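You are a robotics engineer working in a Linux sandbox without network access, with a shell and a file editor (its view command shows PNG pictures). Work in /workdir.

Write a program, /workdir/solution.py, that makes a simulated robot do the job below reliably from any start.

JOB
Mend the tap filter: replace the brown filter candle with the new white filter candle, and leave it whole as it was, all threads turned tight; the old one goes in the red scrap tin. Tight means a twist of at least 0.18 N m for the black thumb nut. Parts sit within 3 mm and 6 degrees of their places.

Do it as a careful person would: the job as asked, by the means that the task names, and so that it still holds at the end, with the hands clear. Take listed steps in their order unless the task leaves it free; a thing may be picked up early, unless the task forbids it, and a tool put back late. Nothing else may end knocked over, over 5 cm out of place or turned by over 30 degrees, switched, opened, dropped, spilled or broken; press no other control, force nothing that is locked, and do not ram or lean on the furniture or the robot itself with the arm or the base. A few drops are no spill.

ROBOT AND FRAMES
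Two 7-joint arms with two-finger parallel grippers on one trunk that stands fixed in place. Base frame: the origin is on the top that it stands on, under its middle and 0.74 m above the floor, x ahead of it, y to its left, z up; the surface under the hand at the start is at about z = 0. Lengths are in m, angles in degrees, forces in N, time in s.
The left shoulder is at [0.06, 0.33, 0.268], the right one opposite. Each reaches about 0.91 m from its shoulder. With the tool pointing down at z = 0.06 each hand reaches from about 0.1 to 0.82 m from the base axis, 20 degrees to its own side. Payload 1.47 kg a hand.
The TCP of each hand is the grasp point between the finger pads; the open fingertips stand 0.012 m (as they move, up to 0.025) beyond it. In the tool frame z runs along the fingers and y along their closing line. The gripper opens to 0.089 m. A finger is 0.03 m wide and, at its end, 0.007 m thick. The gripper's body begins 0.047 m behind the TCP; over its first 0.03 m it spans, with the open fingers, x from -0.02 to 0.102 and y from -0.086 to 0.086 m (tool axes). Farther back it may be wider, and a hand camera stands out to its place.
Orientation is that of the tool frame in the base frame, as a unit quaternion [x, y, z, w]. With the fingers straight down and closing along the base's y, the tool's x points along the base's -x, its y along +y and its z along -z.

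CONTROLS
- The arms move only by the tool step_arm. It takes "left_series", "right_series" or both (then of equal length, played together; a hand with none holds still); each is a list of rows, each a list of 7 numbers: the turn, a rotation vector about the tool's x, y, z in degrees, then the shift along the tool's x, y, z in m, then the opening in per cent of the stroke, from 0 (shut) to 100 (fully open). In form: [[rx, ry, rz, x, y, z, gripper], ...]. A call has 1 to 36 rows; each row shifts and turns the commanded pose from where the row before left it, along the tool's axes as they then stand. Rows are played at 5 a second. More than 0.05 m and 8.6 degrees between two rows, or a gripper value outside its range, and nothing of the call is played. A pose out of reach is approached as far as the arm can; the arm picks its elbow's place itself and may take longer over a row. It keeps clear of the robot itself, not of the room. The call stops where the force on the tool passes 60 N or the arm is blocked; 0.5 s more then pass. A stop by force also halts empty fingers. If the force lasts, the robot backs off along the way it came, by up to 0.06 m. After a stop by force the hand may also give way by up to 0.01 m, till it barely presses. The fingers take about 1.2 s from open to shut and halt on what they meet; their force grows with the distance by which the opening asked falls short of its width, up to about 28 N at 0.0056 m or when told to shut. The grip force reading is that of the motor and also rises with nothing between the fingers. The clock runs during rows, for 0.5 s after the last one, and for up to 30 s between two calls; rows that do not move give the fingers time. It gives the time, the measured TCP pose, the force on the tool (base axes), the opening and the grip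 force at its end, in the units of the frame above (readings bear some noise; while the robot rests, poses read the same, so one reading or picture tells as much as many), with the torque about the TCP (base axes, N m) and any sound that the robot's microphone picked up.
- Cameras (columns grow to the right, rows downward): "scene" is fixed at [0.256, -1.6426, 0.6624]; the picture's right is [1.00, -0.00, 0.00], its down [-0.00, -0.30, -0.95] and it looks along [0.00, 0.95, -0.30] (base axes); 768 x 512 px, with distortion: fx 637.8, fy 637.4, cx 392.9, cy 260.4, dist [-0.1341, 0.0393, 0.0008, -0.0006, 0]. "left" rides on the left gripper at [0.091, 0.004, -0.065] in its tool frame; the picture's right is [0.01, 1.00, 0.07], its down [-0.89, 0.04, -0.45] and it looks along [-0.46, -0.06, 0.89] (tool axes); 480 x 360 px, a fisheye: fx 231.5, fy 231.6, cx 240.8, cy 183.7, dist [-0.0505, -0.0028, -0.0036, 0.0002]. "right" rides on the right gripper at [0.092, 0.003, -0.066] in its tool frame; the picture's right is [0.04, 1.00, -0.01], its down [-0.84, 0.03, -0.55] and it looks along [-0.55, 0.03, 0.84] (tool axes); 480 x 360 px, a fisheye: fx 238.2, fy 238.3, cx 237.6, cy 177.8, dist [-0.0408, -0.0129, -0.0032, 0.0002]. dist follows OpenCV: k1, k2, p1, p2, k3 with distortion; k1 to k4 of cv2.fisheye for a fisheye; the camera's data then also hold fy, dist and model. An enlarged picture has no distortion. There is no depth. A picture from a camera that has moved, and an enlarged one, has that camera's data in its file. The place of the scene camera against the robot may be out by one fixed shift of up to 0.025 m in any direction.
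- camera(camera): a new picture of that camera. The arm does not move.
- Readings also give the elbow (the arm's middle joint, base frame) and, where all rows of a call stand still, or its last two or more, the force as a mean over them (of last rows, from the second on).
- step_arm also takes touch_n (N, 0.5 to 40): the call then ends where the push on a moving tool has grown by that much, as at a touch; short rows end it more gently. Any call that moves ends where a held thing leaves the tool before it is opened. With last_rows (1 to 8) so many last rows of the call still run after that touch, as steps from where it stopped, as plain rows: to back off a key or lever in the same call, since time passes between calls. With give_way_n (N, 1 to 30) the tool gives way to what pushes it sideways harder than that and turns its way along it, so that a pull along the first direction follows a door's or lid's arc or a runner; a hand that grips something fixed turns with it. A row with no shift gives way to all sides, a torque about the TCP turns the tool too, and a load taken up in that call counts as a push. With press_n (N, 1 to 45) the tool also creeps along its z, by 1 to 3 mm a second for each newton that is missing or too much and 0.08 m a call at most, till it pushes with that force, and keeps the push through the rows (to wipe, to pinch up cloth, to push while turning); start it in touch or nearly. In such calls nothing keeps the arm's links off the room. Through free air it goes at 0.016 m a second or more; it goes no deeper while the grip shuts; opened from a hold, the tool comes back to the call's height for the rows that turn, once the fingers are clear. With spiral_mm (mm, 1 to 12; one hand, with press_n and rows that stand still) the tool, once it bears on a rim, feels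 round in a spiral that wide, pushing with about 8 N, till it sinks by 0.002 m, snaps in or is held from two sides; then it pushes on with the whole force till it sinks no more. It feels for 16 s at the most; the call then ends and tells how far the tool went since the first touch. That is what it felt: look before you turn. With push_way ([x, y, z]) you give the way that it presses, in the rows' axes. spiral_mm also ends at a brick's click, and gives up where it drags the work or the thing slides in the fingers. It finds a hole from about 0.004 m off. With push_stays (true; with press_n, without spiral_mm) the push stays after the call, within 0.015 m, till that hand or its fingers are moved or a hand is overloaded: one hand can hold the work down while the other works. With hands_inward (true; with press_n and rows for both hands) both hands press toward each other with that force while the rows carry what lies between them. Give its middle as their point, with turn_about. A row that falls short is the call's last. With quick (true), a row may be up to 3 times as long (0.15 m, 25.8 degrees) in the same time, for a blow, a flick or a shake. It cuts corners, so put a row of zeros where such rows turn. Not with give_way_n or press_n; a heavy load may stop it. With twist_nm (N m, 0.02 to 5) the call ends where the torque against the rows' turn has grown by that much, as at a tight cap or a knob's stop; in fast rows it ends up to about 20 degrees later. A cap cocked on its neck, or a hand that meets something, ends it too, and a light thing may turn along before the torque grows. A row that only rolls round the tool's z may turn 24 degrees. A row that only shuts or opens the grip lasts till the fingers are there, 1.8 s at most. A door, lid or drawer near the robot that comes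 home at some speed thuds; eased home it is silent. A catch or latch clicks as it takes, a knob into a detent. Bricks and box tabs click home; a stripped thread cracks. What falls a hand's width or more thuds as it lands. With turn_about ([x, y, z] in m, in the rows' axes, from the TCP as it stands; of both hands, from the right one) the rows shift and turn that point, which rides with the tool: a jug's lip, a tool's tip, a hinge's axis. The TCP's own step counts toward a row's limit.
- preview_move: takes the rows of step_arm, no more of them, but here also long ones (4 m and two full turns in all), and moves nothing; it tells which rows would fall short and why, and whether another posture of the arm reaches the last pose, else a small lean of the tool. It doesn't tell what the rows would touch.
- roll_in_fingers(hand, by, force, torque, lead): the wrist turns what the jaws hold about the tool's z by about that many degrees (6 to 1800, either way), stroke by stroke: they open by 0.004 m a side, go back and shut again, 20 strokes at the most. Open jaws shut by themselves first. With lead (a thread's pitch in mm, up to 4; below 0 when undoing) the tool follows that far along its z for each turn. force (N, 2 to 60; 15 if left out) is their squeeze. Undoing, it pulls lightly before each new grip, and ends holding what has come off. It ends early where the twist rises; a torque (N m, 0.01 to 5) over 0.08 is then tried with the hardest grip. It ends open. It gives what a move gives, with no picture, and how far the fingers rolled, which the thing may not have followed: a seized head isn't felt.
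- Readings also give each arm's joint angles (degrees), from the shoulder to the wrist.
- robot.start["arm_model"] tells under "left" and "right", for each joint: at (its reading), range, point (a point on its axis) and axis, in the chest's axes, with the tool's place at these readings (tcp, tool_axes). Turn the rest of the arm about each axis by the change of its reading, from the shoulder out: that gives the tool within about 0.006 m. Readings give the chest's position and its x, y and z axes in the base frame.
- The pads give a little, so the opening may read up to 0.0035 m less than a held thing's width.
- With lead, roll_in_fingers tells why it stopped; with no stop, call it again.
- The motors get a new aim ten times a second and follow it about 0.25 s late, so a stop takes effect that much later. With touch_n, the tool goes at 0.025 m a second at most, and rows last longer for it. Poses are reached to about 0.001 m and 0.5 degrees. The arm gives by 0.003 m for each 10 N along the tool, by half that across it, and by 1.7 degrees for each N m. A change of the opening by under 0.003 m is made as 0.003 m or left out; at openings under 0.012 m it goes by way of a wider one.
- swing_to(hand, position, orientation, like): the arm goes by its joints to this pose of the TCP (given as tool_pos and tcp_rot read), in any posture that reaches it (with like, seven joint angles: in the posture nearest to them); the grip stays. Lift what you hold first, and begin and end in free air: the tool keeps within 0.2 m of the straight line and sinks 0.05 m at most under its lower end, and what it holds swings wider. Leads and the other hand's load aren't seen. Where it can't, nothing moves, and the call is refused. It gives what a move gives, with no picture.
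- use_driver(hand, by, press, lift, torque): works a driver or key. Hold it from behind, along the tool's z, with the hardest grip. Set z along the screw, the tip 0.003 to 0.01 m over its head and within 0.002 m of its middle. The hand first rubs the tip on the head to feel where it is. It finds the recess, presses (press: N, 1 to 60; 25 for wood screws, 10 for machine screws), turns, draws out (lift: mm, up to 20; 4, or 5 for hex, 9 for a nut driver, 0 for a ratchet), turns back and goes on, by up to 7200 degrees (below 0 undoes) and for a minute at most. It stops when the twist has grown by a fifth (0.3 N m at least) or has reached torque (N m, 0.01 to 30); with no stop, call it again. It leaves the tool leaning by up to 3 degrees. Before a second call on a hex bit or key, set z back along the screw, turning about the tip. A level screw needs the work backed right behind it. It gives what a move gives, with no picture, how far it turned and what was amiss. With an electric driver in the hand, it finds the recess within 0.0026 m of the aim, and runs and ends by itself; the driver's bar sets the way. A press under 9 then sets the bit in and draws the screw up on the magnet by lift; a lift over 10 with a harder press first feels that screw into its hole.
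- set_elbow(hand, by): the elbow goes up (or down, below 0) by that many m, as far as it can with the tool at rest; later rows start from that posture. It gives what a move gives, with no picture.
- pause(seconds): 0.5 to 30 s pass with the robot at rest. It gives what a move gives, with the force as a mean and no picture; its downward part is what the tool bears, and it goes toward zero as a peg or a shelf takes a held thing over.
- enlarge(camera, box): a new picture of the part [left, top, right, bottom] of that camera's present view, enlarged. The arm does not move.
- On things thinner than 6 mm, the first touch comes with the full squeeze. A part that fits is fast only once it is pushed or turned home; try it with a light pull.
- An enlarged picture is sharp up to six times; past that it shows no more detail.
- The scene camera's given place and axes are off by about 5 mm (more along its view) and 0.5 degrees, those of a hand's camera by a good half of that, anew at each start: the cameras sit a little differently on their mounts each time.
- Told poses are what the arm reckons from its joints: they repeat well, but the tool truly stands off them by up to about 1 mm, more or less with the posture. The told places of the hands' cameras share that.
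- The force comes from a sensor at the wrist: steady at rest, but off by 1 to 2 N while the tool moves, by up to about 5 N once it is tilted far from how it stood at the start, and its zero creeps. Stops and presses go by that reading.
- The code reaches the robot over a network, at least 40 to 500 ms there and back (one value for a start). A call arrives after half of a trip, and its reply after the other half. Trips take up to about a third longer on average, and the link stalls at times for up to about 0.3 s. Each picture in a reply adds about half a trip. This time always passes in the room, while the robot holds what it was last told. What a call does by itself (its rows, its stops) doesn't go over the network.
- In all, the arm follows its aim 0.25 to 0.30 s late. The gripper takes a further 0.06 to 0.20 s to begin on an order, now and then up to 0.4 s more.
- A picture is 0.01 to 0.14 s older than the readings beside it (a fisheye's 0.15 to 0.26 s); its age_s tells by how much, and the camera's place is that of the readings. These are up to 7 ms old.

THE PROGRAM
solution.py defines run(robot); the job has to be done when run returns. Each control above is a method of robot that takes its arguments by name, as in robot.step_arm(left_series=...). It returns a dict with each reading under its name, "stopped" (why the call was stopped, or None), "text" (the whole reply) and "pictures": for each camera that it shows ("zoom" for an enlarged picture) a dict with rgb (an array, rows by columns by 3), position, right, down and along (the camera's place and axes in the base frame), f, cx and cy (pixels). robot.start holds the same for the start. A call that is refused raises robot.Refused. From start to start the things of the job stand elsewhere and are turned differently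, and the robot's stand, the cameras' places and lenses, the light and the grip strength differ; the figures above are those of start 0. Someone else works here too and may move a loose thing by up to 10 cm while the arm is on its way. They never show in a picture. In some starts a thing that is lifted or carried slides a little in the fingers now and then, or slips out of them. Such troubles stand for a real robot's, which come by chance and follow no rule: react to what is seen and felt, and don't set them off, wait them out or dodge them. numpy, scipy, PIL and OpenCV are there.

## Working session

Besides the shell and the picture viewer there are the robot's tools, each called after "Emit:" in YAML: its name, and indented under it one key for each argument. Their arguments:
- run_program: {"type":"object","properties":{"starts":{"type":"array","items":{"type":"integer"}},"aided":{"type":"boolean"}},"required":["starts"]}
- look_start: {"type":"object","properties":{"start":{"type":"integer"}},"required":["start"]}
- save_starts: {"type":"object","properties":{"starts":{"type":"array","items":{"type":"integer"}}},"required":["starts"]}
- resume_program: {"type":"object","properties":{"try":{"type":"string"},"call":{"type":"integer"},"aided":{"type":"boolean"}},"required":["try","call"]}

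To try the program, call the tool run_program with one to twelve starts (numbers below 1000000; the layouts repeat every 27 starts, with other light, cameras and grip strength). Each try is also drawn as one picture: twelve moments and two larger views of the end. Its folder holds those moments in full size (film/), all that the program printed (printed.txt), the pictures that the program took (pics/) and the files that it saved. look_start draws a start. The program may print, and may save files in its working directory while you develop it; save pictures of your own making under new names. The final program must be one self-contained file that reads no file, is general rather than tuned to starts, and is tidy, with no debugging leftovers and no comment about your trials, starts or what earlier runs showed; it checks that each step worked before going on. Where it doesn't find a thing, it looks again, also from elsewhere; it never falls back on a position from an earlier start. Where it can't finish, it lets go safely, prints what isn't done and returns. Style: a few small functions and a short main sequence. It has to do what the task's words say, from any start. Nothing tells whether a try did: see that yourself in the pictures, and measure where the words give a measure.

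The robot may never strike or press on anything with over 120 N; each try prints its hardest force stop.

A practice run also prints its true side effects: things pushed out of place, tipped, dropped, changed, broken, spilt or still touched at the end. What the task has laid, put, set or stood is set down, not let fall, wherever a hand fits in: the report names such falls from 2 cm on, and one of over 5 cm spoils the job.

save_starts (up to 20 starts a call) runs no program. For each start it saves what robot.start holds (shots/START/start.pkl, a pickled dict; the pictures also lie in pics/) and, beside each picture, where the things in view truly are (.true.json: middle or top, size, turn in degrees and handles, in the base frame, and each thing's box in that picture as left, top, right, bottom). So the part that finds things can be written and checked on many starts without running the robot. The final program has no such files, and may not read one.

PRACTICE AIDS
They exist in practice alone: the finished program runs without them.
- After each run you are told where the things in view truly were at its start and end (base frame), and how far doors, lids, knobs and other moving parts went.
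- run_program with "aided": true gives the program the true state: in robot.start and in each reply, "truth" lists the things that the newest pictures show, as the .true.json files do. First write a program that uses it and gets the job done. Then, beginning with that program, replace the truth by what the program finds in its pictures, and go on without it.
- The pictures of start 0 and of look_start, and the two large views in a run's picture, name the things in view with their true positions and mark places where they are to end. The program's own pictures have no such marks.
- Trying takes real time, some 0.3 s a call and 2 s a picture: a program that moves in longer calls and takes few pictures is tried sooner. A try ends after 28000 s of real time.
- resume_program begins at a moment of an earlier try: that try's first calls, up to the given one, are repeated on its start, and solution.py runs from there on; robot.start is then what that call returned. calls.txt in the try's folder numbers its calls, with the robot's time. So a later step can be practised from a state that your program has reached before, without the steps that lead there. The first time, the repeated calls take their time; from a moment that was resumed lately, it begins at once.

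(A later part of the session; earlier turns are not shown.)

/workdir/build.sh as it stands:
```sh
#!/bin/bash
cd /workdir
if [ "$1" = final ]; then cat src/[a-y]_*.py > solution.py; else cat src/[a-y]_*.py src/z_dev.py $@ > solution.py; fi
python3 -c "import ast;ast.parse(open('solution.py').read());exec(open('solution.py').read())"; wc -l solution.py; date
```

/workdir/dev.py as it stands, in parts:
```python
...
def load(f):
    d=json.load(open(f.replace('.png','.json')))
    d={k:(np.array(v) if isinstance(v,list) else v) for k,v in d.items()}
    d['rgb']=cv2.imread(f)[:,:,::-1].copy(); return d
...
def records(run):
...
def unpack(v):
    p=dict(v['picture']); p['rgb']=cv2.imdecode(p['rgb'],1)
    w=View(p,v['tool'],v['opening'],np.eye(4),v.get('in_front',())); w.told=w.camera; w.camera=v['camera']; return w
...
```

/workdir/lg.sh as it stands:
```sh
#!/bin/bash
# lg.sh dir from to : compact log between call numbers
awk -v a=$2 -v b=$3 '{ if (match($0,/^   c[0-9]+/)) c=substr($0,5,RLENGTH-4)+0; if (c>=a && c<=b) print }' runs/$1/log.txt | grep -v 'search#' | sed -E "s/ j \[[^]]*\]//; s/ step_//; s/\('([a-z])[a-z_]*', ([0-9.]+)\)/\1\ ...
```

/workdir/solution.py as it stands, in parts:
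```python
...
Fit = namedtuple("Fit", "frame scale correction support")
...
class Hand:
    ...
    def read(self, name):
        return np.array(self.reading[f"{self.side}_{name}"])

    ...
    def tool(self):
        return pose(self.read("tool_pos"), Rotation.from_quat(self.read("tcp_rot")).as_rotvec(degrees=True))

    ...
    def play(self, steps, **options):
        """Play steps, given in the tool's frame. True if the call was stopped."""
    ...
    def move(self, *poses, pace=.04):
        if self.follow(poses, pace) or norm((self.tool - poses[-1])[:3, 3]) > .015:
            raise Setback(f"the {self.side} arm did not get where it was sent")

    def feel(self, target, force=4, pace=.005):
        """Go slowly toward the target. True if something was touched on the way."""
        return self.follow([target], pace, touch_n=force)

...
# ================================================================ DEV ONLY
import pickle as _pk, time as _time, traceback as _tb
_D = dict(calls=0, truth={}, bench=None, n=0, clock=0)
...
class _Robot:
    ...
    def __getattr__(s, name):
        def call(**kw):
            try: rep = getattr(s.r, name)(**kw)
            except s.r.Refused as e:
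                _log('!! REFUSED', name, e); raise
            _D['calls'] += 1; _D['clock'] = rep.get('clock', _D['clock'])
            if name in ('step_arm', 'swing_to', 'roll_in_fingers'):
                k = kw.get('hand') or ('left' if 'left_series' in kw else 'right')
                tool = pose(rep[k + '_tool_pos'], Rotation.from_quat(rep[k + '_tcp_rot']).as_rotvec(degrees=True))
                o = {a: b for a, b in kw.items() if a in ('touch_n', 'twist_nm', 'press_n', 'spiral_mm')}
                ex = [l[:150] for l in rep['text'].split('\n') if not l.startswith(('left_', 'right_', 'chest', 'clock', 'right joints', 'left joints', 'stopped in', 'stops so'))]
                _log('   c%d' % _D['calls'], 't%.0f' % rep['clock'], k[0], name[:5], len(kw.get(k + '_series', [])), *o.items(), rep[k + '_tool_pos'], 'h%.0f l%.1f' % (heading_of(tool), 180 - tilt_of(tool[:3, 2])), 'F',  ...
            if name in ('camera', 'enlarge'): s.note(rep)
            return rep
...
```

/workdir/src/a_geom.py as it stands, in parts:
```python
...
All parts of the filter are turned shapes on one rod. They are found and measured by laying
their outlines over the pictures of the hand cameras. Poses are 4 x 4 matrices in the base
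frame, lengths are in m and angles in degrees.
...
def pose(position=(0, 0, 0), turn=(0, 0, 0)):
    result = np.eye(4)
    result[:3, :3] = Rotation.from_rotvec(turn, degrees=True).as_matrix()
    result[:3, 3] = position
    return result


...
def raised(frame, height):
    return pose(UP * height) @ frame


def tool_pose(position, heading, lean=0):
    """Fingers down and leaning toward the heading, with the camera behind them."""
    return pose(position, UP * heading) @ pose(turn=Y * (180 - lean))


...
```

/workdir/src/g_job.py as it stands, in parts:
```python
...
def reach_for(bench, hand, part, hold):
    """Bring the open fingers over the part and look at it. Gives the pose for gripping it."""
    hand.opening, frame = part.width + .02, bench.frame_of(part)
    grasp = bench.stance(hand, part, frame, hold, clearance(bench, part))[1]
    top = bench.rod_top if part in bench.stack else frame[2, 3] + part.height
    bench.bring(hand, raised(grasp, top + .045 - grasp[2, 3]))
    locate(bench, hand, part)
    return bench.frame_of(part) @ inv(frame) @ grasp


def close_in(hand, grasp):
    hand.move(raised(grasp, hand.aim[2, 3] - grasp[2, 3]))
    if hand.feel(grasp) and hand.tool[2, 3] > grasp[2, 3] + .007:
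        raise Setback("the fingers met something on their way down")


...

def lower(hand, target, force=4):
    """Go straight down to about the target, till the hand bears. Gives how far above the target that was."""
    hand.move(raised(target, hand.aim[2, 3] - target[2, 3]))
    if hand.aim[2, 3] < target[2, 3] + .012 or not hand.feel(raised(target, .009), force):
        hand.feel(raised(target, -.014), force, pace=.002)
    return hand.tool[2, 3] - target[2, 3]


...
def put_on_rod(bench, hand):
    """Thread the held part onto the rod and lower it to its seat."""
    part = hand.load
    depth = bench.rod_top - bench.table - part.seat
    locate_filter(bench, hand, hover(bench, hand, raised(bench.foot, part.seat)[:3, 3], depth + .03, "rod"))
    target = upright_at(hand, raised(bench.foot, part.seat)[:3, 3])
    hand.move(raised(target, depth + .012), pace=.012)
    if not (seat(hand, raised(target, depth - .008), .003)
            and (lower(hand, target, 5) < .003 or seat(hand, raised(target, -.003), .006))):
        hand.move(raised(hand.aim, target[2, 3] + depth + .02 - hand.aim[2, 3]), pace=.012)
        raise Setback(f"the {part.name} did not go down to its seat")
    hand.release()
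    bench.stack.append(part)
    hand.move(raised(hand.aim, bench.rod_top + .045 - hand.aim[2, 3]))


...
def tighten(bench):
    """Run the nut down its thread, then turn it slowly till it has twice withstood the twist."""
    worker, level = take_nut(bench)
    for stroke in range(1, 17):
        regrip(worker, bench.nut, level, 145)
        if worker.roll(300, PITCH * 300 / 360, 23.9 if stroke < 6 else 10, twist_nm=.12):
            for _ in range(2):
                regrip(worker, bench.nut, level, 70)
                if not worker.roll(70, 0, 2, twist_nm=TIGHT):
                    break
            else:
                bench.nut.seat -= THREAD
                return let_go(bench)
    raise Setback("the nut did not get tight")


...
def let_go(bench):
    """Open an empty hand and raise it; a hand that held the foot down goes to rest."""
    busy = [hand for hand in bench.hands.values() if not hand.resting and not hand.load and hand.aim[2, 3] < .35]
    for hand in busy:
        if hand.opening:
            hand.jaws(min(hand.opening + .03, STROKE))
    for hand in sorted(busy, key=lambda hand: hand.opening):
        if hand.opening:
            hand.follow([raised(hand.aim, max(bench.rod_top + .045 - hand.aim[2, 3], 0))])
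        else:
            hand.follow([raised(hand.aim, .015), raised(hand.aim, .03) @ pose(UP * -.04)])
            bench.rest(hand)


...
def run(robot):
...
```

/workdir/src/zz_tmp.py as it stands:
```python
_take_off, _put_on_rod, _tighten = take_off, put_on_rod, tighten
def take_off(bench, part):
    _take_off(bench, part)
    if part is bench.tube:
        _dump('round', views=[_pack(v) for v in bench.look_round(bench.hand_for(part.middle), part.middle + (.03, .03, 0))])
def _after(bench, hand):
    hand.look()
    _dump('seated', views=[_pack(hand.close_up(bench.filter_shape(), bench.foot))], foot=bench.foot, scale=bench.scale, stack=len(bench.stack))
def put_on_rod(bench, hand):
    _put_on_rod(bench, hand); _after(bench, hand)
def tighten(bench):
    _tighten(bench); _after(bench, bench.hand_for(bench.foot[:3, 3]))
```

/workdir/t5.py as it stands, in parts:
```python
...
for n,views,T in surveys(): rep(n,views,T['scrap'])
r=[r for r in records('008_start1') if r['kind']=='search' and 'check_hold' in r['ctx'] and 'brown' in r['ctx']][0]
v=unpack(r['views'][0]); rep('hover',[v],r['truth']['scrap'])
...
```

```bash
cd /workdir && cat > sub.py <<'E'
def sub(f,a,b,n=1):
    s=open(f).read(); assert s.count(a)==n,(f,a,s.count(a)); open(f,'w').write(s.replace(a,b))
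def redef(f,name,new,indent=''):
    import re
    s=open(f).read()
    m=re.search(r'^%sdef %s\(.*?(?=\n\n%s\S|\n\n\n\S|\n*\Z)'%(indent,name,indent or '\n'),s,re.S|re.M); assert m,name
    open(f,'w').write(s[:m.start()]+new.strip('\n')+s[m.end():])
E
python3 - <<'E'
from sub import *
sub('src/a_geom.py','def tool_pose(','''def at_height(frame, height):
    return raised(frame, height - frame[2, 3])


def tool_pose(''')
f='src/g_job.py'
sub(f,'hand.move(raised(grasp, hand.aim[2, 3] - grasp[2, 3]))','hand.move(at_height(grasp, hand.aim[2, 3]))')
sub(f,'raised(grasp, top + .045 - grasp[2, 3])','at_height(grasp, top + .045)')
sub(f,'hand.move(raised(target, hand.aim[2, 3] - target[2, 3]))','hand.move(at_height(target, hand.aim[2, 3]))')
redef(f,'seat','''
def seat(hand, height):
    """Lower the held part till the tool is at that height, feeling round where it catches on a rim."""
    for _ in range(2):
        hand.feel(at_height(hand.aim, height - .003), pace=.002)
        if hand.tool[2, 3] < height + .003:
            return True
        hand.play([np.eye(4)] * 2, press_n=8, spiral_mm=3)
    return hand.tool[2, 3] < height + .003
''')
sub(f,'''    if not (seat(hand, raised(target, depth - .008), .003)
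            and (lower(hand, target, 5) < .003 or seat(hand, raised(target, -.003), .006))):
        hand.move(raised(hand.aim, target[2, 3] + depth + .02 - hand.aim[2, 3]), pace=.012)
''','''    home = target[2, 3]
    if not (seat(hand, home + depth - .006) and (lower(hand, at_height(hand.aim, home)) < .003 or seat(hand, home))):
        hand.move(at_height(hand.aim, home + depth + .02), pace=.012)
''')
sub(f,'raised(hand.aim, bench.rod_top + .045 - hand.aim[2, 3])','at_height(hand.aim, bench.rod_top + .045)')
sub(f,'raised(hand.aim, max(bench.rod_top + .045 - hand.aim[2, 3], 0))','at_height(hand.aim, max(bench.rod_top + .045, hand.aim[2, 3]))')
sub(f,'def lower(hand, target, force=4)','def lower(hand, target)')
sub(f,'raised(target, .009), force)','raised(target, .009))')
sub(f,'raised(target, -.014), force,','raised(target, -.014),')
E
./build.sh src/zz_tmp.py
cat > mock.py <<'E'
"""dry run of solution.py: catches Python errors only"""
import sys,os,pickle,time
import dev
R=dev.records('008_start1'); sv=[dev.unpack(v) for v in R[0]['views']]
zoom=[dev.unpack(r['views'][0]) for r in R if r['kind']=='fit'][0].picture
start=pickle.load(open('shots/1/start.pkl','rb'))
src=open('solution.py').read(); os.makedirs('/tmp/m',exist_ok=True); os.chdir('/tmp/m'); os.system('rm -f log.txt data.pkl')
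exec(compile(src,'/workdir/solution.py','exec'))
class Rob:
    class Refused(Exception): pass
    def __init__(s): s.start=start; s.r={k:v for k,v in start.items() if k!='pictures'}; s.r['text']=''; s.n=0
    def put(s,k,T): s.r[k+'_tool_pos']=T[:3,3].round(4).tolist(); s.r[k+'_tcp_rot']=Rotation.from_matrix(T[:3,:3]).as_quat().tolist()
    def step_arm(s,**kw):
        k='left' if 'left_series' in kw else 'right'; T=pose(s.r[k+'_tool_pos'],Rotation.from_quat(s.r[k+'_tcp_rot']).as_rotvec(degrees=True))
        for r in kw[k+'_series']:
            assert norm(r[3:6])<=.05 and (norm(r[:3])<=8.6 or (norm(r[:2])==0 and abs(r[2])<=24)),r
            T=T@pose(r[3:6],r[:3])
        names=[f.name for f in __import__('traceback').extract_stack()]
        s.r['stopped']='x'*20 if 'twist_nm' in kw else None
        if 'lower' in names and 'touch_n' in kw and norm(r[3:6])<.0021: T=raised(T,.014); s.r['stopped']='x'*20
        s.put(k,T); s.r[k+'_grip_width']=r[6]*.00089+.011; s.n+=1
        if 'travel' in names and 'hover' in names and s.n%7==0: s.r[k+'_grip_width']=0
        return dict(s.r)
    def swing_to(s,hand,position,orientation,like): s.r[hand+'_tool_pos']=position; s.r[hand+'_tcp_rot']=orientation; s.r[hand+'_joint angles']=like; return dict(s.r)
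    def pause(s,seconds): return dict(s.r)
    def camera(s,camera): return dict(s.r,pictures={camera:sv[1].picture})
    def enlarge(s,camera,box): return dict(s.r,pictures={'zoom':zoom})
_rs,_s,_f=read_survey,search,fit
def read_survey(b,v):
    global search
    r=_rs(b,sv)
    def search(v,sh,fr,sf,*a): _s(v,sh,fr[:30],sf,*a); return .9,fr[len(fr)//2+(5 if len(fr)>50 else 0)]
    return r
def fit(v,sh,fr,*a,**k): _f(v,sh,fr,*a,**k); return Fit(fr,1,np.eye(4),.9)
run(Rob())
E
time python3 mock.py; grep -E '^(#|!!|END)' /tmp/m/log.txt | tr '\n' ';' | cut -c1-2000; grep -A14 CRASH /tmp/m/log.txt | tail -12
```

```text
1220 solution.py
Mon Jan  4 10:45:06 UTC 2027
Setback: the brown candle left the fingers.
## survey c0 t0;## touch_table c17 t0;## measure left hand c25 t0;## measure right hand c41 t0;## unscrew c60 t0;# steady left hand right hand c64 t0;# let_go c109 t0;## take_off thumb nut c114 t0;# park right hand c122 t0;## take_off lid c131 t0;# park right hand c139 t0;## take_off clear tube c148 t0;# park right hand c156 t0;## scrap brown candle c180 t0;!! Setback: the brown candle left the fingers. c189;# let_go c189 t0;# seek brown candle c191 t0;## scrap brown candle c206 t0;## put_back white candle c206 t0;# put_on_rod right hand c214 t0;## put_back clear tube c229 t0;# put_on_rod right hand c237 t0;## put_back lid c252 t0;# put_on_rod right hand c260 t0;## put_back thumb nut c275 t0;# put_on_rod right hand c283 t0;## tighten c297 t0;# steady left hand right hand c301 t0;# let_go c324 t0;## finish c332 t0;END real 18 s cpu 19;
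real	0m18.769s
user	0m18.062s
sys	0m0.649s
```

Emit:
run_program:
  starts: [7,23,25,2,3,12,21,18,16,15,0,1]
  aided: true

```text
start 7: the program ran to its end; ended at 737 s after 370 calls; force stops 0; side effects: none; picture: runs/009_start7/film.png
truly, at the start (base frame, m): blue filter foot middle [0.51, 0.093, 0.08], turned -2.0 degrees; white filter candle middle [0.322, -0.035, 0.049], turned -107.0 degrees; clear filter tube middle [0.51, 0.093, 0.077], turned -2.0 degrees; blue filter lid middle [0.51, 0.093, 0.137], turned -2.0 degrees; black thumb nut middle [0.51, 0.093, 0.16], turned -10.0 degrees; brown filter candle middle [0.51, 0.093, 0.077], turned -2.0 degrees; scrap top [0.786, 0.022, -0.004], turned 3.0 degrees; tap filter leaflet middle [0.555, 0.32, 0.124], turned 0.0 degrees; candle board middle [0.264, -0.018, 0.005], turned 30.0 degrees
truly, at the end (base frame, m): blue filter foot middle [0.51, 0.093, 0.08], turned -2.0 degrees; white filter candle middle [0.511, 0.093, 0.077], turned -77.0 degrees; clear filter tube middle [0.51, 0.093, 0.077], turned -80.0 degrees; blue filter lid middle [0.51, 0.094, 0.137], turned -16.0 degrees; black thumb nut middle [0.51, 0.093, 0.158], turned 139.0 degrees; brown filter candle middle [0.788, 0.017, 0.043], turned -3.0 degrees; scrap top [0.786, 0.022, -0.004], turned 3.0 degrees
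truly, parts that move: brown gift mailer right outer wall turns from 90 (shut) to 0 (open) degrees: -0 at the start, -0 to -0 on the way, -0 at the end; brown gift mailer right inner wall turns from 90 (shut) to 0 (open) degrees: 0 at the start, 0 to 0 on the way, 0 at the end; brown gift mailer back wall turns from 90 (shut) to 0 (open) degrees: -0 at the start, -0 to -0 on the way, -0 at the end; brown gift mailer lid turns from 90 (shut) to 0 (open) degrees: -0 at the start, -0 to -0 on the way, -0 at the end; brown gift mailer left outer wall turns from 90 (shut) to 0 (open) degrees: -0 at the start, -0 to -0 on the way, -0 at the end

start 23: the program ran to its end; ended at 659 s after 369 calls; force stops 0; side effects: none; picture: runs/009_start23/film.png
truly, at the start (base frame, m): blue filter foot middle [0.379, 0.086, 0.087], turned -11.0 degrees; white filter candle middle [0.196, 0.049, 0.056], turned 60.0 degrees; clear filter tube middle [0.379, 0.086, 0.083], turned -11.0 degrees; blue filter lid middle [0.379, 0.086, 0.142], turned -11.0 degrees; black thumb nut middle [0.379, 0.086, 0.163], turned 130.0 degrees; brown filter candle middle [0.379, 0.086, 0.083], turned -11.0 degrees; scrap top [0.667, 0.013, 0.004], turned 7.0 degrees; tap filter leaflet middle [0.359, 0.358, 0.132], turned 4.0 degrees; red scrap tin middle [0.667, 0.013, 0.014], turned 7.0 degrees
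truly, at the end (base frame, m): blue filter foot middle [0.38, 0.095, 0.087], turned -5.0 degrees; white filter candle middle [0.381, 0.095, 0.083], turned 92.0 degrees; clear filter tube middle [0.38, 0.096, 0.083], turned -95.0 degrees; blue filter lid middle [0.381, 0.095, 0.142], turned 24.0 degrees; black thumb nut middle [0.38, 0.095, 0.163], turned 72.0 degrees; brown filter candle middle [0.674, 0.016, 0.05], turned 130.0 degrees; scrap top [0.667, 0.013, 0.004], turned 7.0 degrees; tap filter leaflet middle [0.359, 0.358, 0.132], turned 4.0 degrees
truly, parts that move: brown gift mailer back wall turns from 90 (shut) to 0 (open) degrees: -0 at the start, -0 to -0 on the way, -0 at the end; brown gift mailer right back ear turns from 90 (shut) to 0 (open) degrees: 0 at the start, 0 to 0 on the way, 0 at the end; brown gift mailer lid turns from 90 (shut) to 0 (open) degrees: -0 at the start, -0 to -0 on the way, -0 at the end; brown gift mailer left lid wing turns from 90 (shut) to 0 (open) degrees: 0 at the start, 0 to 0 on the way, 0 at the end

start 25: the program ran to its end; ended at 732 s after 368 calls; force stops 0; side effects: none; picture: runs/009_start25/film.png
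truly, at the start (base frame, m): blue filter foot middle [0.494, -0.03, 0.081], turned 40.0 degrees; white filter candle middle [0.282, -0.05, 0.051], turned -61.0 degrees; clear filter tube middle [0.494, -0.03, 0.077], turned 40.0 degrees; blue filter lid middle [0.494, -0.03, 0.134], turned 40.0 degrees; black thumb nut middle [0.494, -0.03, 0.154], turned -134.0 degrees; brown filter candle middle [0.494, -0.03, 0.077], turned 40.0 degrees; scrap top [0.722, 0.038, 0.002], turned 12.0 degrees; tap filter leaflet middle [0.436, 0.366, 0.13], turned 9.0 degrees; candle board middle [0.231, -0.042, 0.01], turned 2.0 degrees
truly, at the end (base frame, m): blue filter foot middle [0.493, -0.034, 0.081], turned 38.0 degrees; white filter candle middle [0.493, -0.034, 0.077], turned -78.0 degrees; clear filter tube middle [0.493, -0.034, 0.077], turned 54.0 degrees; blue filter lid middle [0.493, -0.034, 0.134], turned -82.0 degrees; black thumb nut middle [0.493, -0.034, 0.153], turned 87.0 degrees; brown filter candle middle [0.725, 0.038, 0.046], turned 95.0 degrees; scrap top [0.722, 0.038, 0.002], turned 12.0 degrees; tap filter leaflet middle [0.436, 0.366, 0.13], turned 9.0 degrees
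truly, parts that move: brown gift mailer right outer wall turns from 90 (shut) to 0 (open) degrees: -0 at the start, -0 to -0 on the way, -0 at the end; brown gift mailer left outer wall turns from 90 (shut) to 0 (open) degrees: -0 at the start, -0 to -0 on the way, -0 at the end; brown gift mailer left wall top turns from 90 (shut) to 0 (open) degrees: 0 at the start, 0 to 0 on the way, 0 at the end; brown gift mailer left inner wall turns from 90 (shut) to 0 (open) degrees: 0 at the start, 0 to 0 on the way, 0 at the end

start 2: the program ran to its end; ended at 90 s after 63 calls; force stops 0; side effects: none; picture: runs/009_start2/film.png
truly, at the start (base frame, m): blue filter foot middle [0.25, -0.084, 0.083], turned -152.0 degrees; white filter candle middle [0.168, 0.149, 0.054], turned -161.0 degrees; clear filter tube middle [0.25, -0.084, 0.08], turned -152.0 degrees; blue filter lid middle [0.25, -0.084, 0.138], turned -152.0 degrees; black thumb nut middle [0.25, -0.084, 0.157], turned -152.0 degrees; brown filter candle middle [0.25, -0.084, 0.08], turned -152.0 degrees; scrap top [0.218, -0.306, 0.003], turned -82.0 degrees; tap filter leaflet middle [0.493, -0.106, 0.131], turned -89.0 degrees; candle board middle [0.179, 0.113, 0.011], turned -96.0 degrees; red scrap tin middle [0.218, -0.306, 0.015], turned -82.0 degrees
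truly, at the end (base frame, m): blue filter foot middle [0.25, -0.084, 0.083], turned -152.0 degrees; white filter candle middle [0.168, 0.149, 0.054], turned -161.0 degrees; clear filter tube middle [0.25, -0.084, 0.08], turned -152.0 degrees; blue filter lid middle [0.25, -0.084, 0.138], turned -152.0 degrees; black thumb nut middle [0.25, -0.084, 0.157], turned -152.0 degrees; brown filter candle middle [0.25, -0.084, 0.08], turned -152.0 degrees; scrap top [0.218, -0.306, 0.003], turned -82.0 degrees; red scrap tin middle [0.218, -0.306, 0.015], turned -82.0 degrees; candle board middle [0.179, 0.113, 0.011], turned -96.0 degrees; tap filter leaflet middle [0.493, -0.106, 0.131], turned -89.0 degrees
Setback: the left arm did not get where it was sent.
Setback: the left arm did not get where it was sent.
Setback: the left arm did not get where it was sent.
Setback: the left arm did not get where it was sent.
Setback: the left arm did not get where it was sent.
Setback: the left arm did not get where it was sent.
Setback: the left arm did not get where it was sent.
Setback: the left arm did not get where it was sent.
Setback: the left arm did not get where it was sent.
Setback: the left arm did not get where it was sent.
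Setback: the left arm did not get where it was sent.
Setback: the left arm did not get where it was sent.
Setback: the left arm did not get where it was sent.
Setback: the left arm did not get where it was sent.
Not done: measure left hand
Not done: measure right hand
Not done: unscrew
Not done: take off thumb nut
Not done: take off lid
Not done: take off clear tube
Not done: scrap brown candle
Not done: put back white candle
Not done: put back clear tube
Not done: put back lid
Not done: put back thumb nut
Not done: tighten

start 3: the program ran to its end; ended at 437 s after 209 calls; force stops 0; side effects: tf worn is still touched; picture: runs/009_start3/film.png
truly, at the start (base frame, m): blue filter foot middle [0.17, -0.036, 0.085], turned -132.0 degrees; white filter candle middle [0.238, 0.215, 0.054], turned -100.0 degrees; clear filter tube middle [0.17, -0.036, 0.081], turned -132.0 degrees; blue filter lid middle [0.17, -0.036, 0.14], turned -132.0 degrees; black thumb nut middle [0.17, -0.036, 0.16], turned -132.0 degrees; brown filter candle middle [0.17, -0.036, 0.081], turned -132.0 degrees; scrap top [0.204, -0.252, 0.003], turned -66.0 degrees; tap filter leaflet middle [0.531, -0.036, 0.131], turned -85.0 degrees; candle board middle [0.219, 0.19, 0.012], turned -79.0 degrees; red scrap tin middle [0.204, -0.252, 0.014], turned -66.0 degrees
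truly, at the end (base frame, m): blue filter foot middle [0.171, -0.036, 0.085], turned -133.0 degrees; white filter candle middle [0.238, 0.215, 0.054], turned -100.0 degrees; clear filter tube middle [0.291, 0.056, 0.05], turned -133.0 degrees; blue filter lid middle [0.271, -0.134, 0.011], turned 161.0 degrees; black thumb nut middle [0.304, -0.032, 0.007], turned 30.0 degrees; brown filter candle middle [0.193, -0.256, 0.199], turned -118.0 degrees; scrap top [0.204, -0.252, 0.003], turned -66.0 degrees; red scrap tin middle [0.204, -0.252, 0.014], turned -66.0 degrees; tap filter leaflet middle [0.531, -0.036, 0.131], turned -85.0 degrees
Setback: the left arm did not get where it was sent.
Setback: the left arm did not get where it was sent.
Setback: the left arm did not get where it was sent.
Setback: the left arm did not get where it was sent.
Setback: the left arm did not get where it was sent.
Setback: the left arm did not get where it was sent.
Setback: the left arm did not get where it was sent.
Setback: the left arm did not get where it was sent.
Setback: the left arm did not get where it was sent.
Setback: the left arm did not get where it was sent.
Setback: the left arm did not get where it was sent.
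Setback: the left arm did not get where it was sent.
Setback: the left arm did not get where it was sent.
Setback: the left arm did not get where it was sent.
Not done: scrap brown candle
Not done: put back white candle
Not done: put back clear tube
Not done: put back lid
Not done: put back thumb nut
Not done: tighten

start 12: the program ran to its end; ended at 934 s after 508 calls; force stops 0; side effects: none; picture: runs/009_start12/film.png
truly, at the start (base frame, m): blue filter foot middle [0.356, 0.079, 0.078], turned -144.0 degrees; white filter candle middle [0.466, 0.277, 0.049], turned -176.0 degrees; clear filter tube middle [0.356, 0.079, 0.075], turned -144.0 degrees; blue filter lid middle [0.356, 0.079, 0.131], turned -144.0 degrees; black thumb nut middle [0.356, 0.079, 0.152], turned -2.0 degrees; brown filter candle middle [0.356, 0.079, 0.075], turned -144.0 degrees; scrap top [0.144, -0.054, -0.001], turned -124.0 degrees; candle board middle [0.445, 0.297, 0.008], turned -115.0 degrees; tap filter leaflet middle [0.543, -0.054, 0.128], turned -108.0 degrees; red scrap tin middle [0.144, -0.054, 0.01], turned -124.0 degrees
truly, at the end (base frame, m): blue filter foot middle [0.356, 0.079, 0.078], turned -144.0 degrees; white filter candle middle [0.356, 0.079, 0.075], turned 104.0 degrees; clear filter tube middle [0.357, 0.079, 0.075], turned 156.0 degrees; blue filter lid middle [0.356, 0.079, 0.131], turned 95.0 degrees; black thumb nut middle [0.356, 0.079, 0.15], turned -106.0 degrees; brown filter candle middle [0.145, -0.054, 0.043], turned -24.0 degrees; scrap top [0.144, -0.054, -0.001], turned -124.0 degrees
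truly, parts that move: brown gift mailer right outer wall turns from 90 (shut) to 0 (open) degrees: -0 at the start, -0 to -0 on the way, -0 at the end; brown gift mailer right inner wall turns from 90 (shut) to 0 (open) degrees: 0 at the start, 0 to 0 on the way, 0 at the end; brown gift mailer back wall turns from 90 (shut) to 0 (open) degrees: -0 at the start, -0 to -0 on the way, -0 at the end
Setback: the filter could not be measured.
Setback: the filter could not be measured.
Setback: the brown candle is not where it was.
Setback: the lid is not where it was.
Setback: the lid left the fingers.
Setback: the lid left the fingers.

start 21: the program ran to its end; ended at 170 s after 103 calls; force stops 0; side effects: none; picture: runs/009_start21/film.png
truly, at the start (base frame, m): blue filter foot middle [0.238, -0.287, 0.082], turned -79.0 degrees; white filter candle middle [0.115, -0.02, 0.053], turned -19.0 degrees; clear filter tube middle [0.238, -0.287, 0.079], turned -79.0 degrees; blue filter lid middle [0.238, -0.287, 0.135], turned -79.0 degrees; black thumb nut middle [0.238, -0.287, 0.155], turned -79.0 degrees; brown filter candle middle [0.238, -0.287, 0.079], turned -79.0 degrees; scrap top [0.382, -0.43, 0.003], turned -45.0 degrees; tap filter leaflet middle [0.562, -0.1, 0.132], turned -57.0 degrees; red scrap tin middle [0.382, -0.43, 0.014], turned -45.0 degrees
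truly, at the end (base frame, m): blue filter foot middle [0.238, -0.287, 0.082], turned -79.0 degrees; white filter candle middle [0.115, -0.02, 0.053], turned -19.0 degrees; clear filter tube middle [0.238, -0.287, 0.079], turned -79.0 degrees; blue filter lid middle [0.238, -0.287, 0.135], turned -79.0 degrees; black thumb nut middle [0.238, -0.287, 0.155], turned -79.0 degrees; brown filter candle middle [0.238, -0.287, 0.079], turned -79.0 degrees; scrap top [0.382, -0.43, 0.003], turned -45.0 degrees; red scrap tin middle [0.382, -0.43, 0.014], turned -45.0 degrees
Setback: the left arm did not get where it was sent.
Setback: the left arm did not get where it was sent.
Setback: the left arm did not get where it was sent.
Setback: the left arm did not get where it was sent.
Setback: the left arm did not get where it was sent.
Setback: the left arm did not get where it was sent.
Setback: the left arm did not get where it was sent.
Not done: measure left hand
Not done: measure right hand
Not done: unscrew
Not done: take off thumb nut
Not done: take off lid
Not done: take off clear tube
Not done: scrap brown candle
Not done: put back white candle
Not done: put back clear tube
Not done: put back lid
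Not done: put back thumb nut
Not done: tighten

start 18: the program ran to its end; ended at 680 s after 375 calls; force stops 0; side effects: none; picture: runs/009_start18/film.png
truly, at the start (base frame, m): blue filter foot middle [0.178, 0.047, 0.08], turned -127.0 degrees; white filter candle middle [0.309, 0.254, 0.05], turned -139.0 degrees; clear filter tube middle [0.178, 0.047, 0.076], turned -127.0 degrees; blue filter lid middle [0.178, 0.047, 0.134], turned -127.0 degrees; black thumb nut middle [0.178, 0.047, 0.156], turned 119.0 degrees; brown filter candle middle [0.178, 0.047, 0.076], turned -127.0 degrees; scrap top [0.205, -0.185, -0.001], turned -106.0 degrees; tap filter leaflet middle [0.527, 0.016, 0.127], turned -108.0 degrees; candle board middle [0.273, 0.284, 0.007], turned -107.0 degrees; red scrap tin middle [0.205, -0.185, 0.011], turned -106.0 degrees
truly, at the end (base frame, m): blue filter foot middle [0.177, 0.05, 0.08], turned -126.0 degrees; white filter candle middle [0.177, 0.05, 0.076], turned 160.0 degrees; clear filter tube middle [0.177, 0.049, 0.076], turned -156.0 degrees; blue filter lid middle [0.177, 0.049, 0.134], turned -127.0 degrees; black thumb nut middle [0.177, 0.05, 0.154], turned 26.0 degrees; brown filter candle middle [0.202, -0.187, 0.044], turned -66.0 degrees; scrap top [0.205, -0.185, -0.001], turned -106.0 degrees; pink wrapped soap middle [0.326, 0.722, 0.005], turned -79.0 degrees; folded red t-shirt middle [0.151, 0.799, 0.005], turned -103.0 degrees
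truly, parts that move: brown gift mailer right inner wall turns from 90 (shut) to 0 (open) degrees: 0 at the start, 0 to 0 on the way, 0 at the end; brown gift mailer right outer wall turns from 90 (shut) to 0 (open) degrees: -0 at the start, -0 to -0 on the way, -0 at the end

start 16: the program ran to its end; ended at 614 s after 369 calls; force stops 0; side effects: none; picture: runs/009_start16/film.png
truly, at the start (base frame, m): blue filter foot middle [0.18, -0.01, 0.078], turned -75.0 degrees; white filter candle middle [0.292, 0.24, 0.048], turned -37.0 degrees; clear filter tube middle [0.18, -0.01, 0.075], turned -75.0 degrees; blue filter lid middle [0.18, -0.01, 0.134], turned -75.0 degrees; black thumb nut middle [0.18, -0.01, 0.156], turned -168.0 degrees; brown filter candle middle [0.18, -0.01, 0.075], turned -75.0 degrees; scrap top [0.279, -0.285, -0.005], turned -68.0 degrees; red scrap tin middle [0.279, -0.285, 0.006], turned -68.0 degrees; tap filter leaflet middle [0.587, -0.04, 0.123], turned -102.0 degrees; candle board middle [0.297, 0.192, 0.004], turned -73.0 degrees
truly, at the end (base frame, m): blue filter foot middle [0.178, -0.014, 0.078], turned -78.0 degrees; white filter candle middle [0.177, -0.014, 0.075], turned -83.0 degrees; clear filter tube middle [0.178, -0.014, 0.075], turned -97.0 degrees; blue filter lid middle [0.178, -0.013, 0.134], turned -63.0 degrees; black thumb nut middle [0.178, -0.014, 0.155], turned -146.0 degrees; brown filter candle middle [0.278, -0.285, 0.041], turned -12.0 degrees; scrap top [0.279, -0.286, -0.005], turned -68.0 degrees; pink wrapped soap middle [0.284, 0.573, 0.02], turned -113.0 degrees; folded red t-shirt middle [0.075, 0.694, 0.001], turned -93.0 degrees
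truly, parts that move: brown gift mailer front wall turns from 90 (shut) to 0 (open) degrees: 0 at the start, 0 to 0 on the way, 0 at the end; brown gift mailer left front ear turns from 90 (shut) to 0 (open) degrees: -0 at the start, -0 to -0 on the way, -0 at the end; brown gift mailer back wall turns from 90 (shut) to 0 (open) degrees: -0 at the start, -0 to -0 on the way, -0 at the end

start 15: the program ran to its end; ended at 656 s after 406 calls; force stops 0; side effects: none; picture: runs/009_start15/film.png
truly, at the start (base frame, m): blue filter foot middle [0.341, -0.338, 0.085], turned -21.0 degrees; white filter candle middle [0.185, -0.175, 0.055], turned -48.0 degrees; clear filter tube middle [0.341, -0.338, 0.082], turned -21.0 degrees; blue filter lid middle [0.341, -0.338, 0.14], turned -21.0 degrees; black thumb nut middle [0.341, -0.338, 0.161], turned 155.0 degrees; brown filter candle middle [0.341, -0.338, 0.082], turned -21.0 degrees; scrap top [0.564, -0.463, 0.004], turned -82.0 degrees; tap filter leaflet middle [0.564, -0.118, 0.132], turned -48.0 degrees; red scrap tin middle [0.564, -0.463, 0.015], turned -82.0 degrees; candle board middle [0.226, -0.171, 0.013], turned -55.0 degrees
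truly, at the end (base frame, m): blue filter foot middle [0.342, -0.342, 0.085], turned -22.0 degrees; white filter candle middle [0.342, -0.342, 0.082], turned -93.0 degrees; clear filter tube middle [0.342, -0.342, 0.082], turned -22.0 degrees; blue filter lid middle [0.342, -0.342, 0.14], turned -3.0 degrees; black thumb nut middle [0.342, -0.342, 0.16], turned 74.0 degrees; brown filter candle middle [0.564, -0.464, 0.049], turned 115.0 degrees; scrap top [0.564, -0.463, 0.004], turned -82.0 degrees
Setback: the lid left the fingers.
Setback: the lid left the fingers.

start 0: the program ran to its end; ended at 104 s after 63 calls; force stops 0; side effects: none; picture: runs/009_start0/film.png
truly, at the start (base frame, m): blue filter foot middle [0.282, -0.153, 0.089], turned -46.0 degrees; white filter candle middle [0.141, 0.051, 0.058], turned -46.0 degrees; clear filter tube middle [0.282, -0.153, 0.086], turned -46.0 degrees; blue filter lid middle [0.282, -0.153, 0.147], turned -46.0 degrees; black thumb nut middle [0.282, -0.153, 0.169], turned -44.0 degrees; brown filter candle middle [0.282, -0.153, 0.086], turned -46.0 degrees; scrap top [0.405, -0.312, 0.004], turned -52.0 degrees; tap filter leaflet middle [0.502, 0.04, 0.133], turned -60.0 degrees; red scrap tin middle [0.405, -0.312, 0.014], turned -52.0 degrees; candle board middle [0.166, 0.056, 0.013], turned -11.0 degrees
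truly, at the end (base frame, m): blue filter foot middle [0.282, -0.153, 0.089], turned -46.0 degrees; white filter candle middle [0.141, 0.051, 0.058], turned -46.0 degrees; clear filter tube middle [0.282, -0.153, 0.086], turned -46.0 degrees; blue filter lid middle [0.282, -0.153, 0.147], turned -46.0 degrees; black thumb nut middle [0.282, -0.153, 0.169], turned -44.0 degrees; brown filter candle middle [0.282, -0.153, 0.086], turned -46.0 degrees; scrap top [0.405, -0.312, 0.004], turned -52.0 degrees; candle board middle [0.166, 0.056, 0.013], turned -11.0 degrees; red scrap tin middle [0.405, -0.312, 0.014], turned -52.0 degrees; tap filter leaflet middle [0.502, 0.04, 0.133], turned -60.0 degrees
Setback: the left arm did not get where it was sent.
Setback: the left arm did not get where it was sent.
Setback: the left arm did not get where it was sent.
Setback: the left arm did not get where it was sent.
Setback: the left arm did not get where it was sent.
Setback: the left arm did not get where it was sent.
Setback: the left arm did not get where it was sent.
Setback: the left arm did not get where it was sent.
Setback: the left arm did not get where it was sent.
Setback: the left arm did not get where it was sent.
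Setback: the left arm did not get where it was sent.
Setback: the left arm did not get where it was sent.
Setback: the left arm did not get where it was sent.
Setback: the left arm did not get where it was sent.
Not done: measure left hand
Not done: measure right hand
Not done: unscrew
Not done: take off thumb nut
Not done: take off lid
Not done: take off clear tube
Not done: scrap brown candle
Not done: put back white candle
Not done: put back clear tube
Not done: put back lid
Not done: put back thumb nut
Not done: tighten

start 1: the program ran to its end; ended at 689 s after 385 calls; force stops 0; side effects: none; picture: runs/009_start1/film.png
truly, at the start (base frame, m): blue filter foot middle [0.293, -0.035, 0.074], turned -111.0 degrees; white filter candle middle [0.295, 0.269, 0.045], turned -171.0 degrees; clear filter tube middle [0.293, -0.035, 0.071], turned -111.0 degrees; blue filter lid middle [0.293, -0.035, 0.127], turned -111.0 degrees; black thumb nut middle [0.293, -0.035, 0.146], turned -111.0 degrees; brown filter candle middle [0.293, -0.035, 0.071], turned -111.0 degrees; scrap top [0.308, -0.267, -0.004], turned -76.0 degrees; red scrap tin middle [0.308, -0.267, 0.007], turned -76.0 degrees; tap filter leaflet middle [0.595, -0.05, 0.125], turned -85.0 degrees; candle board middle [0.314, 0.246, 0.004], turned -66.0 degrees
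truly, at the end (base frame, m): blue filter foot middle [0.292, -0.037, 0.074], turned -111.0 degrees; white filter candle middle [0.293, -0.037, 0.071], turned 114.0 degrees; clear filter tube middle [0.293, -0.037, 0.071], turned -126.0 degrees; blue filter lid middle [0.293, -0.037, 0.127], turned -107.0 degrees; black thumb nut middle [0.292, -0.037, 0.146], turned 42.0 degrees; brown filter candle middle [0.307, -0.268, 0.04], turned 26.0 degrees; scrap top [0.308, -0.267, -0.004], turned -76.0 degrees; pink wrapped soap middle [0.27, 0.609, 0.01], turned -79.0 degrees; folded red t-shirt middle [0.078, 0.705, 0.002], turned -91.0 degrees
truly, parts that move: brown gift mailer front wall turns from 90 (shut) to 0 (open) degrees: 0 at the start, 0 to 0 on the way, 0 at the end
Setback: the lid is not where it was.
```

```bash
cd /workdir && for s in 0 2 21 3; do echo == $s; grep -vE 'search#|fit#|^  T' runs/009_start$s/log.txt | grep -m1 -B4 -A2 '!! Setback' | sed 's/ step_//; s/, / /g' | cut -c1-330; done
```

```text
== 0
 = lower left hand 4.8
 = touch_table err [-1.0 3.0 0.4] scale 1.000 true 1.040
## measure left hand c25 t60
   c26 t62 l 25 [0.1455 -0.1514 0.1306] h-225 l0.3 F [-0.3 0.1 -0.1] Tz 0.0 w 0.0759 j [49 12 32 121 -9 49 41]  EXTRA left hand out of reach approached as far as the arm can: row 3 (row 3: the arm would meet the other arm; short by 0.03 m and 0.0 degrees)
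!! Setback: the left arm did not get where it was sent. c26
# let_go c26 t62
   c27 t63 l 1 [0.1455 -0.1516 0.1307] h-225 l0.2 F [-0.1 -0.1 0.0] Tz 0.0 w 0.0885 j [50 12 32 121 -9 49 41] 
== 2
 = lower left hand 3.3
 = touch_table err [1.0 0.0 -0.1] scale 1.000 true 0.985
## measure left hand c25 t55
   c26 t56 l 24 [0.1336 -0.1609 0.0944] h-210 l0.3 F [0.0 -0.5 0.0] Tz 0.0 w 0.0388 j [54 17 28 121 -12 44 60]  EXTRA left hand out of reach approached as far as the arm can: row 2 (row 2: the arm would meet the other arm; short by 0.02 m and 0.0 degrees)
!! Setback: the left arm did not get where it was sent. c26
# let_go c26 t56
   c27 t57 l 1 [0.1345 -0.1603 0.0943] h-210 l0.4 F [0.1 -0.2 -0.1] Tz 0.0 w 0.0884 j [54 17 28 121 -11 44 59] 
== 21
   c26 t56 l swing 0 [0.1928 0.0833 0.3678] h-122 l0.2 F [0.3 0.2 0.0] Tz -0.01 w 0.0888 j [48 -38 9 127 5 91 114] 
   c27 t61 l 18 [0.2384 -0.2876 0.2677] h-134 l0.3 F [0.6 0.2 -0.1] Tz 0.0 w 0.0888 j [62 39 22 58 -14 86 126] 
   c31 t66 l 12 [0.2381 -0.2875 0.2091] h-214 l0.3 F [0.6 0.2 -0.1] Tz 0.0 w 0.0888 j [53 41 34 68 -22 78 51] 
   c35 t69 l 16 [0.2384 -0.2869 0.3374] h-214 l0.1 F [0.3 0.2 -0.2] Tz 0.0 w 0.0888 j [68 53 28 21 -23 108 44]  EXTRA left hand out of reach approached as far as the arm can: row 3 (row 3: the arm is stretched; short by 0.004 m and 0.0 degrees)
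!! Setback: the left arm did not get where it was sent. c35
# let_go c35 t69
   c36 t69 l 1 [0.2384 -0.2865 0.3367] h-214 l0.2 F [0.4 0.3 -0.3] Tz 0.0 w 0.0888 j [68 53 28 21 -23 108 45] 
== 3
   c194 t408 l 1 [0.177 -0.0265 0.1258] h60 l34.8 F [1.2 -0.5 0.2] Tz -0.1 w 0.0351 j [101 -21 -40 160 44 23 -97] 
   c195 t412 l 14 [0.1766 -0.0262 0.2762] h60 l34.7 F [1.4 -0.6 -0.6] Tz -0.13 w 0.0351 j [83 -37 -23 149 21 48 -69] 
 = take brown candle left lean 35
   c196 t416 l 22 [0.1953 -0.2222 0.2691] h73 l35.1 F [1.5 -0.7 -0.3] Tz -0.13 w 0.0351 j [96 0 -24 121 36 34 -60]  EXTRA left hand out of reach approached as far as the arm can: row 16 (row 16: the arm would meet the other arm; short by 0.026 m and 0.0 degrees)
!! Setback: the left arm did not get where it was sent. c196
# let_go c196 t416
## scrap brown candle c196 t416
```

```bash
cd /workdir && for s in 12 15 1; do echo == $s; ./lg.sh 009_start$s 0 999 150 | grep -B4 -A0 '!! Setback' ; grep -A1 -h '= seek' runs/009_start$s/log.txt | grep seek; done; grep -H 'T blue filter foot' -B0 runs/009*/log.txt | cut -c10-130
```

```text
== 12
c54 t106 r 13 [0.3557 0.0778 0.2116] h-166 l9.9 F [-0.1 0.0 0.2] Tz 0.01 w 0.0888 
c58 t112 r 13 [0.3548 0.0784 0.2107] h-246 l0.1 F [0.0 0.3 0.0] Tz 0.0 w 0.0888 
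fit#17 support 0.83 moved [-1.3 -3.0 0.1] scale 1.0082 cam [1.7 -1.3 -8.2] [ 0.19  0.04 -0.05]
fit#18 support 0.34 moved [0.1 -0.3 0.0] scale 1.0075 cam [0.4 -0.5 -3.7] [ 0.15  0.08 -0.04]
!! Setback: the filter could not be measured. c61
--
c72 t134 r 13 [0.3559 0.0782 0.2116] h-166 l10.1 F [-0.1 0.1 0.1] Tz 0.0 w 0.0888 
c76 t140 r 13 [0.356 0.0785 0.2109] h-246 l0.3 F [-0.1 0.2 0.3] Tz 0.01 w 0.0888 
fit#23 support 0.85 moved [-2.0 -2.9 0.1] scale 0.9991 cam [1.7 -1.4 -8.3] [ 0.17  0.06 -0.07]
fit#24 support 0.34 moved [0.1 -0.3 0.0] scale 1.0031 cam [0.6 0.4 -3.1] [0.41 0.13 0.08]
!! Setback: the filter could not be measured. c79
--
c242 t440 l 2 [0.1452 -0.0534 0.1311] h-180 l0.7 F [0.3 -0.2 0.2] Tz 0.0 w 0.054 
T brown filter candle [0.145 -0.053 0.087] -> [0.145 -0.054 0.043] yaw -24.0 tilt 0
fit#75 support 0.38 moved [-0.8 -0.7 0.1]
fit#76 support 0.38 moved [-2.0 -0.6 -0.2]
!! Setback: the brown candle is not where it was. c245
--
## put_back lid c313 t574
c314 t578 l 11 [0.3182 -0.0553 0.0645] h75 l0.1 F [0.3 0.1 0.3] Tz 0.01 w 0.0499 
fit#105 support 0.16 moved [0.1 0.6 0.1]
fit#106 support 0.34 moved [-0.4 0.8 -0.2]
!! Setback: the lid is not where it was. c317
--
c342 t629 l 1 [0.3206 -0.0575 0.0634] h75 l0.1 F [0.2 0.2 0.3] Tz 0.0 w 0.0499 
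c343 t631 l 6 t4 [0.3212 -0.0578 0.0356] h75 l0.1 F [0.2 0.1 0.0] Tz 0.01 w 0.0499 
c344 t633 l 1 [0.3206 -0.0571 0.0353] h75 l0.1 F [-0.1 0.3 0.5] Tz 0.01 w 0.0283 
c345 t634 l 4 [0.3208 -0.0577 0.0714] h75 l0.1 F [-0.3 0.4 0.3] Tz 0.01 w 0.018 STOP4 the held thing left the tool; the commanded pose is now the 
!! Setback: the lid left the fingers. c345
--
c373 t688 l 4 [0.3215 -0.0569 0.0713] h-270 l0.2 F [-0.1 0.1 -0.5] Tz 0.01 w 0.0295 
= take lid left lean 0
# put_on_rod left hand c373 t688
c374 t690 l 13 [0.3353 0.0013 0.1884] h-264 l0.1 F [0.2 0.1 0.0] Tz 0.02 w 0.018 STOP7 the held thing left the tool; the commanded pose is now the  EX
!! Setback: the lid left the fingers. c374
 = seek brown candle  err [-0.0, 1.5, 0.5] tilt 0.0 true 0
 = seek lid  err [-0.1, 1.2, 0.2] tilt 0.0 true 0
 = seek lid  err [-0.3, 1.8, 0.1] tilt 0.0 true 0
 = seek lid  err [-0.4, -0.1, -3.0] tilt 0.0 true 0
== 15
c138 t243 r 1 [0.3402 -0.3397 0.2157] h-240 l0.4 F [0.1 -0.1 0.1] Tz 0.02 w 0.0508 
c139 t245 r 10 t4 [0.3412 -0.3401 0.1684] h-240 l0.3 F [0.2 -0.2 0.2] Tz 0.01 w 0.0508 
c140 t247 r 1 [0.3411 -0.3401 0.1682] h-240 l0.2 F [-0.1 -0.3 0.3] Tz 0.01 w 0.0295 
c141 t248 r 6 [0.3408 -0.3398 0.2165] h-240 l0.5 F [0.3 -0.3 0.2] Tz 0.0 w 0.0189 STOP6 the held thing left the tool; the commanded pose is now the
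!! Setback: the lid left the fingers. c141
--
c282 t456 r 4 [0.3711 -0.2048 0.0749] h-90 l0.3 F [0.1 -0.2 -0.7] Tz -0.01 w 0.0304 
= take lid right lean 0
# put_on_rod right hand c282 t456
c283 t458 r 22 [0.3703 -0.2053 0.2191] h-90 l0.5 F [-0.4 -0.4 0.1] Tz 0.0 w 0.0183 STOP6 the held thing left the tool; the commanded pose is now the E
!! Setback: the lid left the fingers. c283
 = seek lid stack err [-0.8, 0.4, -0.6] tilt 0.0 true 0
 = seek lid  err [-0.8, 0.0, -3.4] tilt 0.0 true 0
== 1
c254 t450 l 11 [0.3359 0.0952 0.0586] h-255 l0.2 F [0.3 0.2 -0.1] Tz -0.01 w 0.0496 
T blue filter lid [0.335 0.096 0.003] -> [0.413 0.147 0.003] yaw -106.0 tilt 0
fit#91 support 0.00 moved [0.5 -0.0 -0.0]
fit#92 support 0.01 moved [0.0 0.2 -0.0]
!! Setback: the lid is not where it was. c257
 = seek lid  err [2.3, -0.8, -1.2] tilt 0.0 true 0
start16/log.txt:  T blue filter foot [0.18, -0.01, 0.078] -> [0.179, -0.012, 0.078] yaw -77.0 tilt 0

start23/log.txt:  T blue filter foot [0.379, 0.086, 0.087] -> [0.378, 0.091, 0.087] yaw -7.0 tilt 0

start23/log.txt:  T blue filter foot [0.378, 0.091, 0.087] -> [0.379, 0.094, 0.087] yaw -6.0 tilt 0

start25/log.txt:  T blue filter foot [0.495, -0.031, 0.081] -> [0.492, -0.032, 0.081] yaw 39.0 tilt 0
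```

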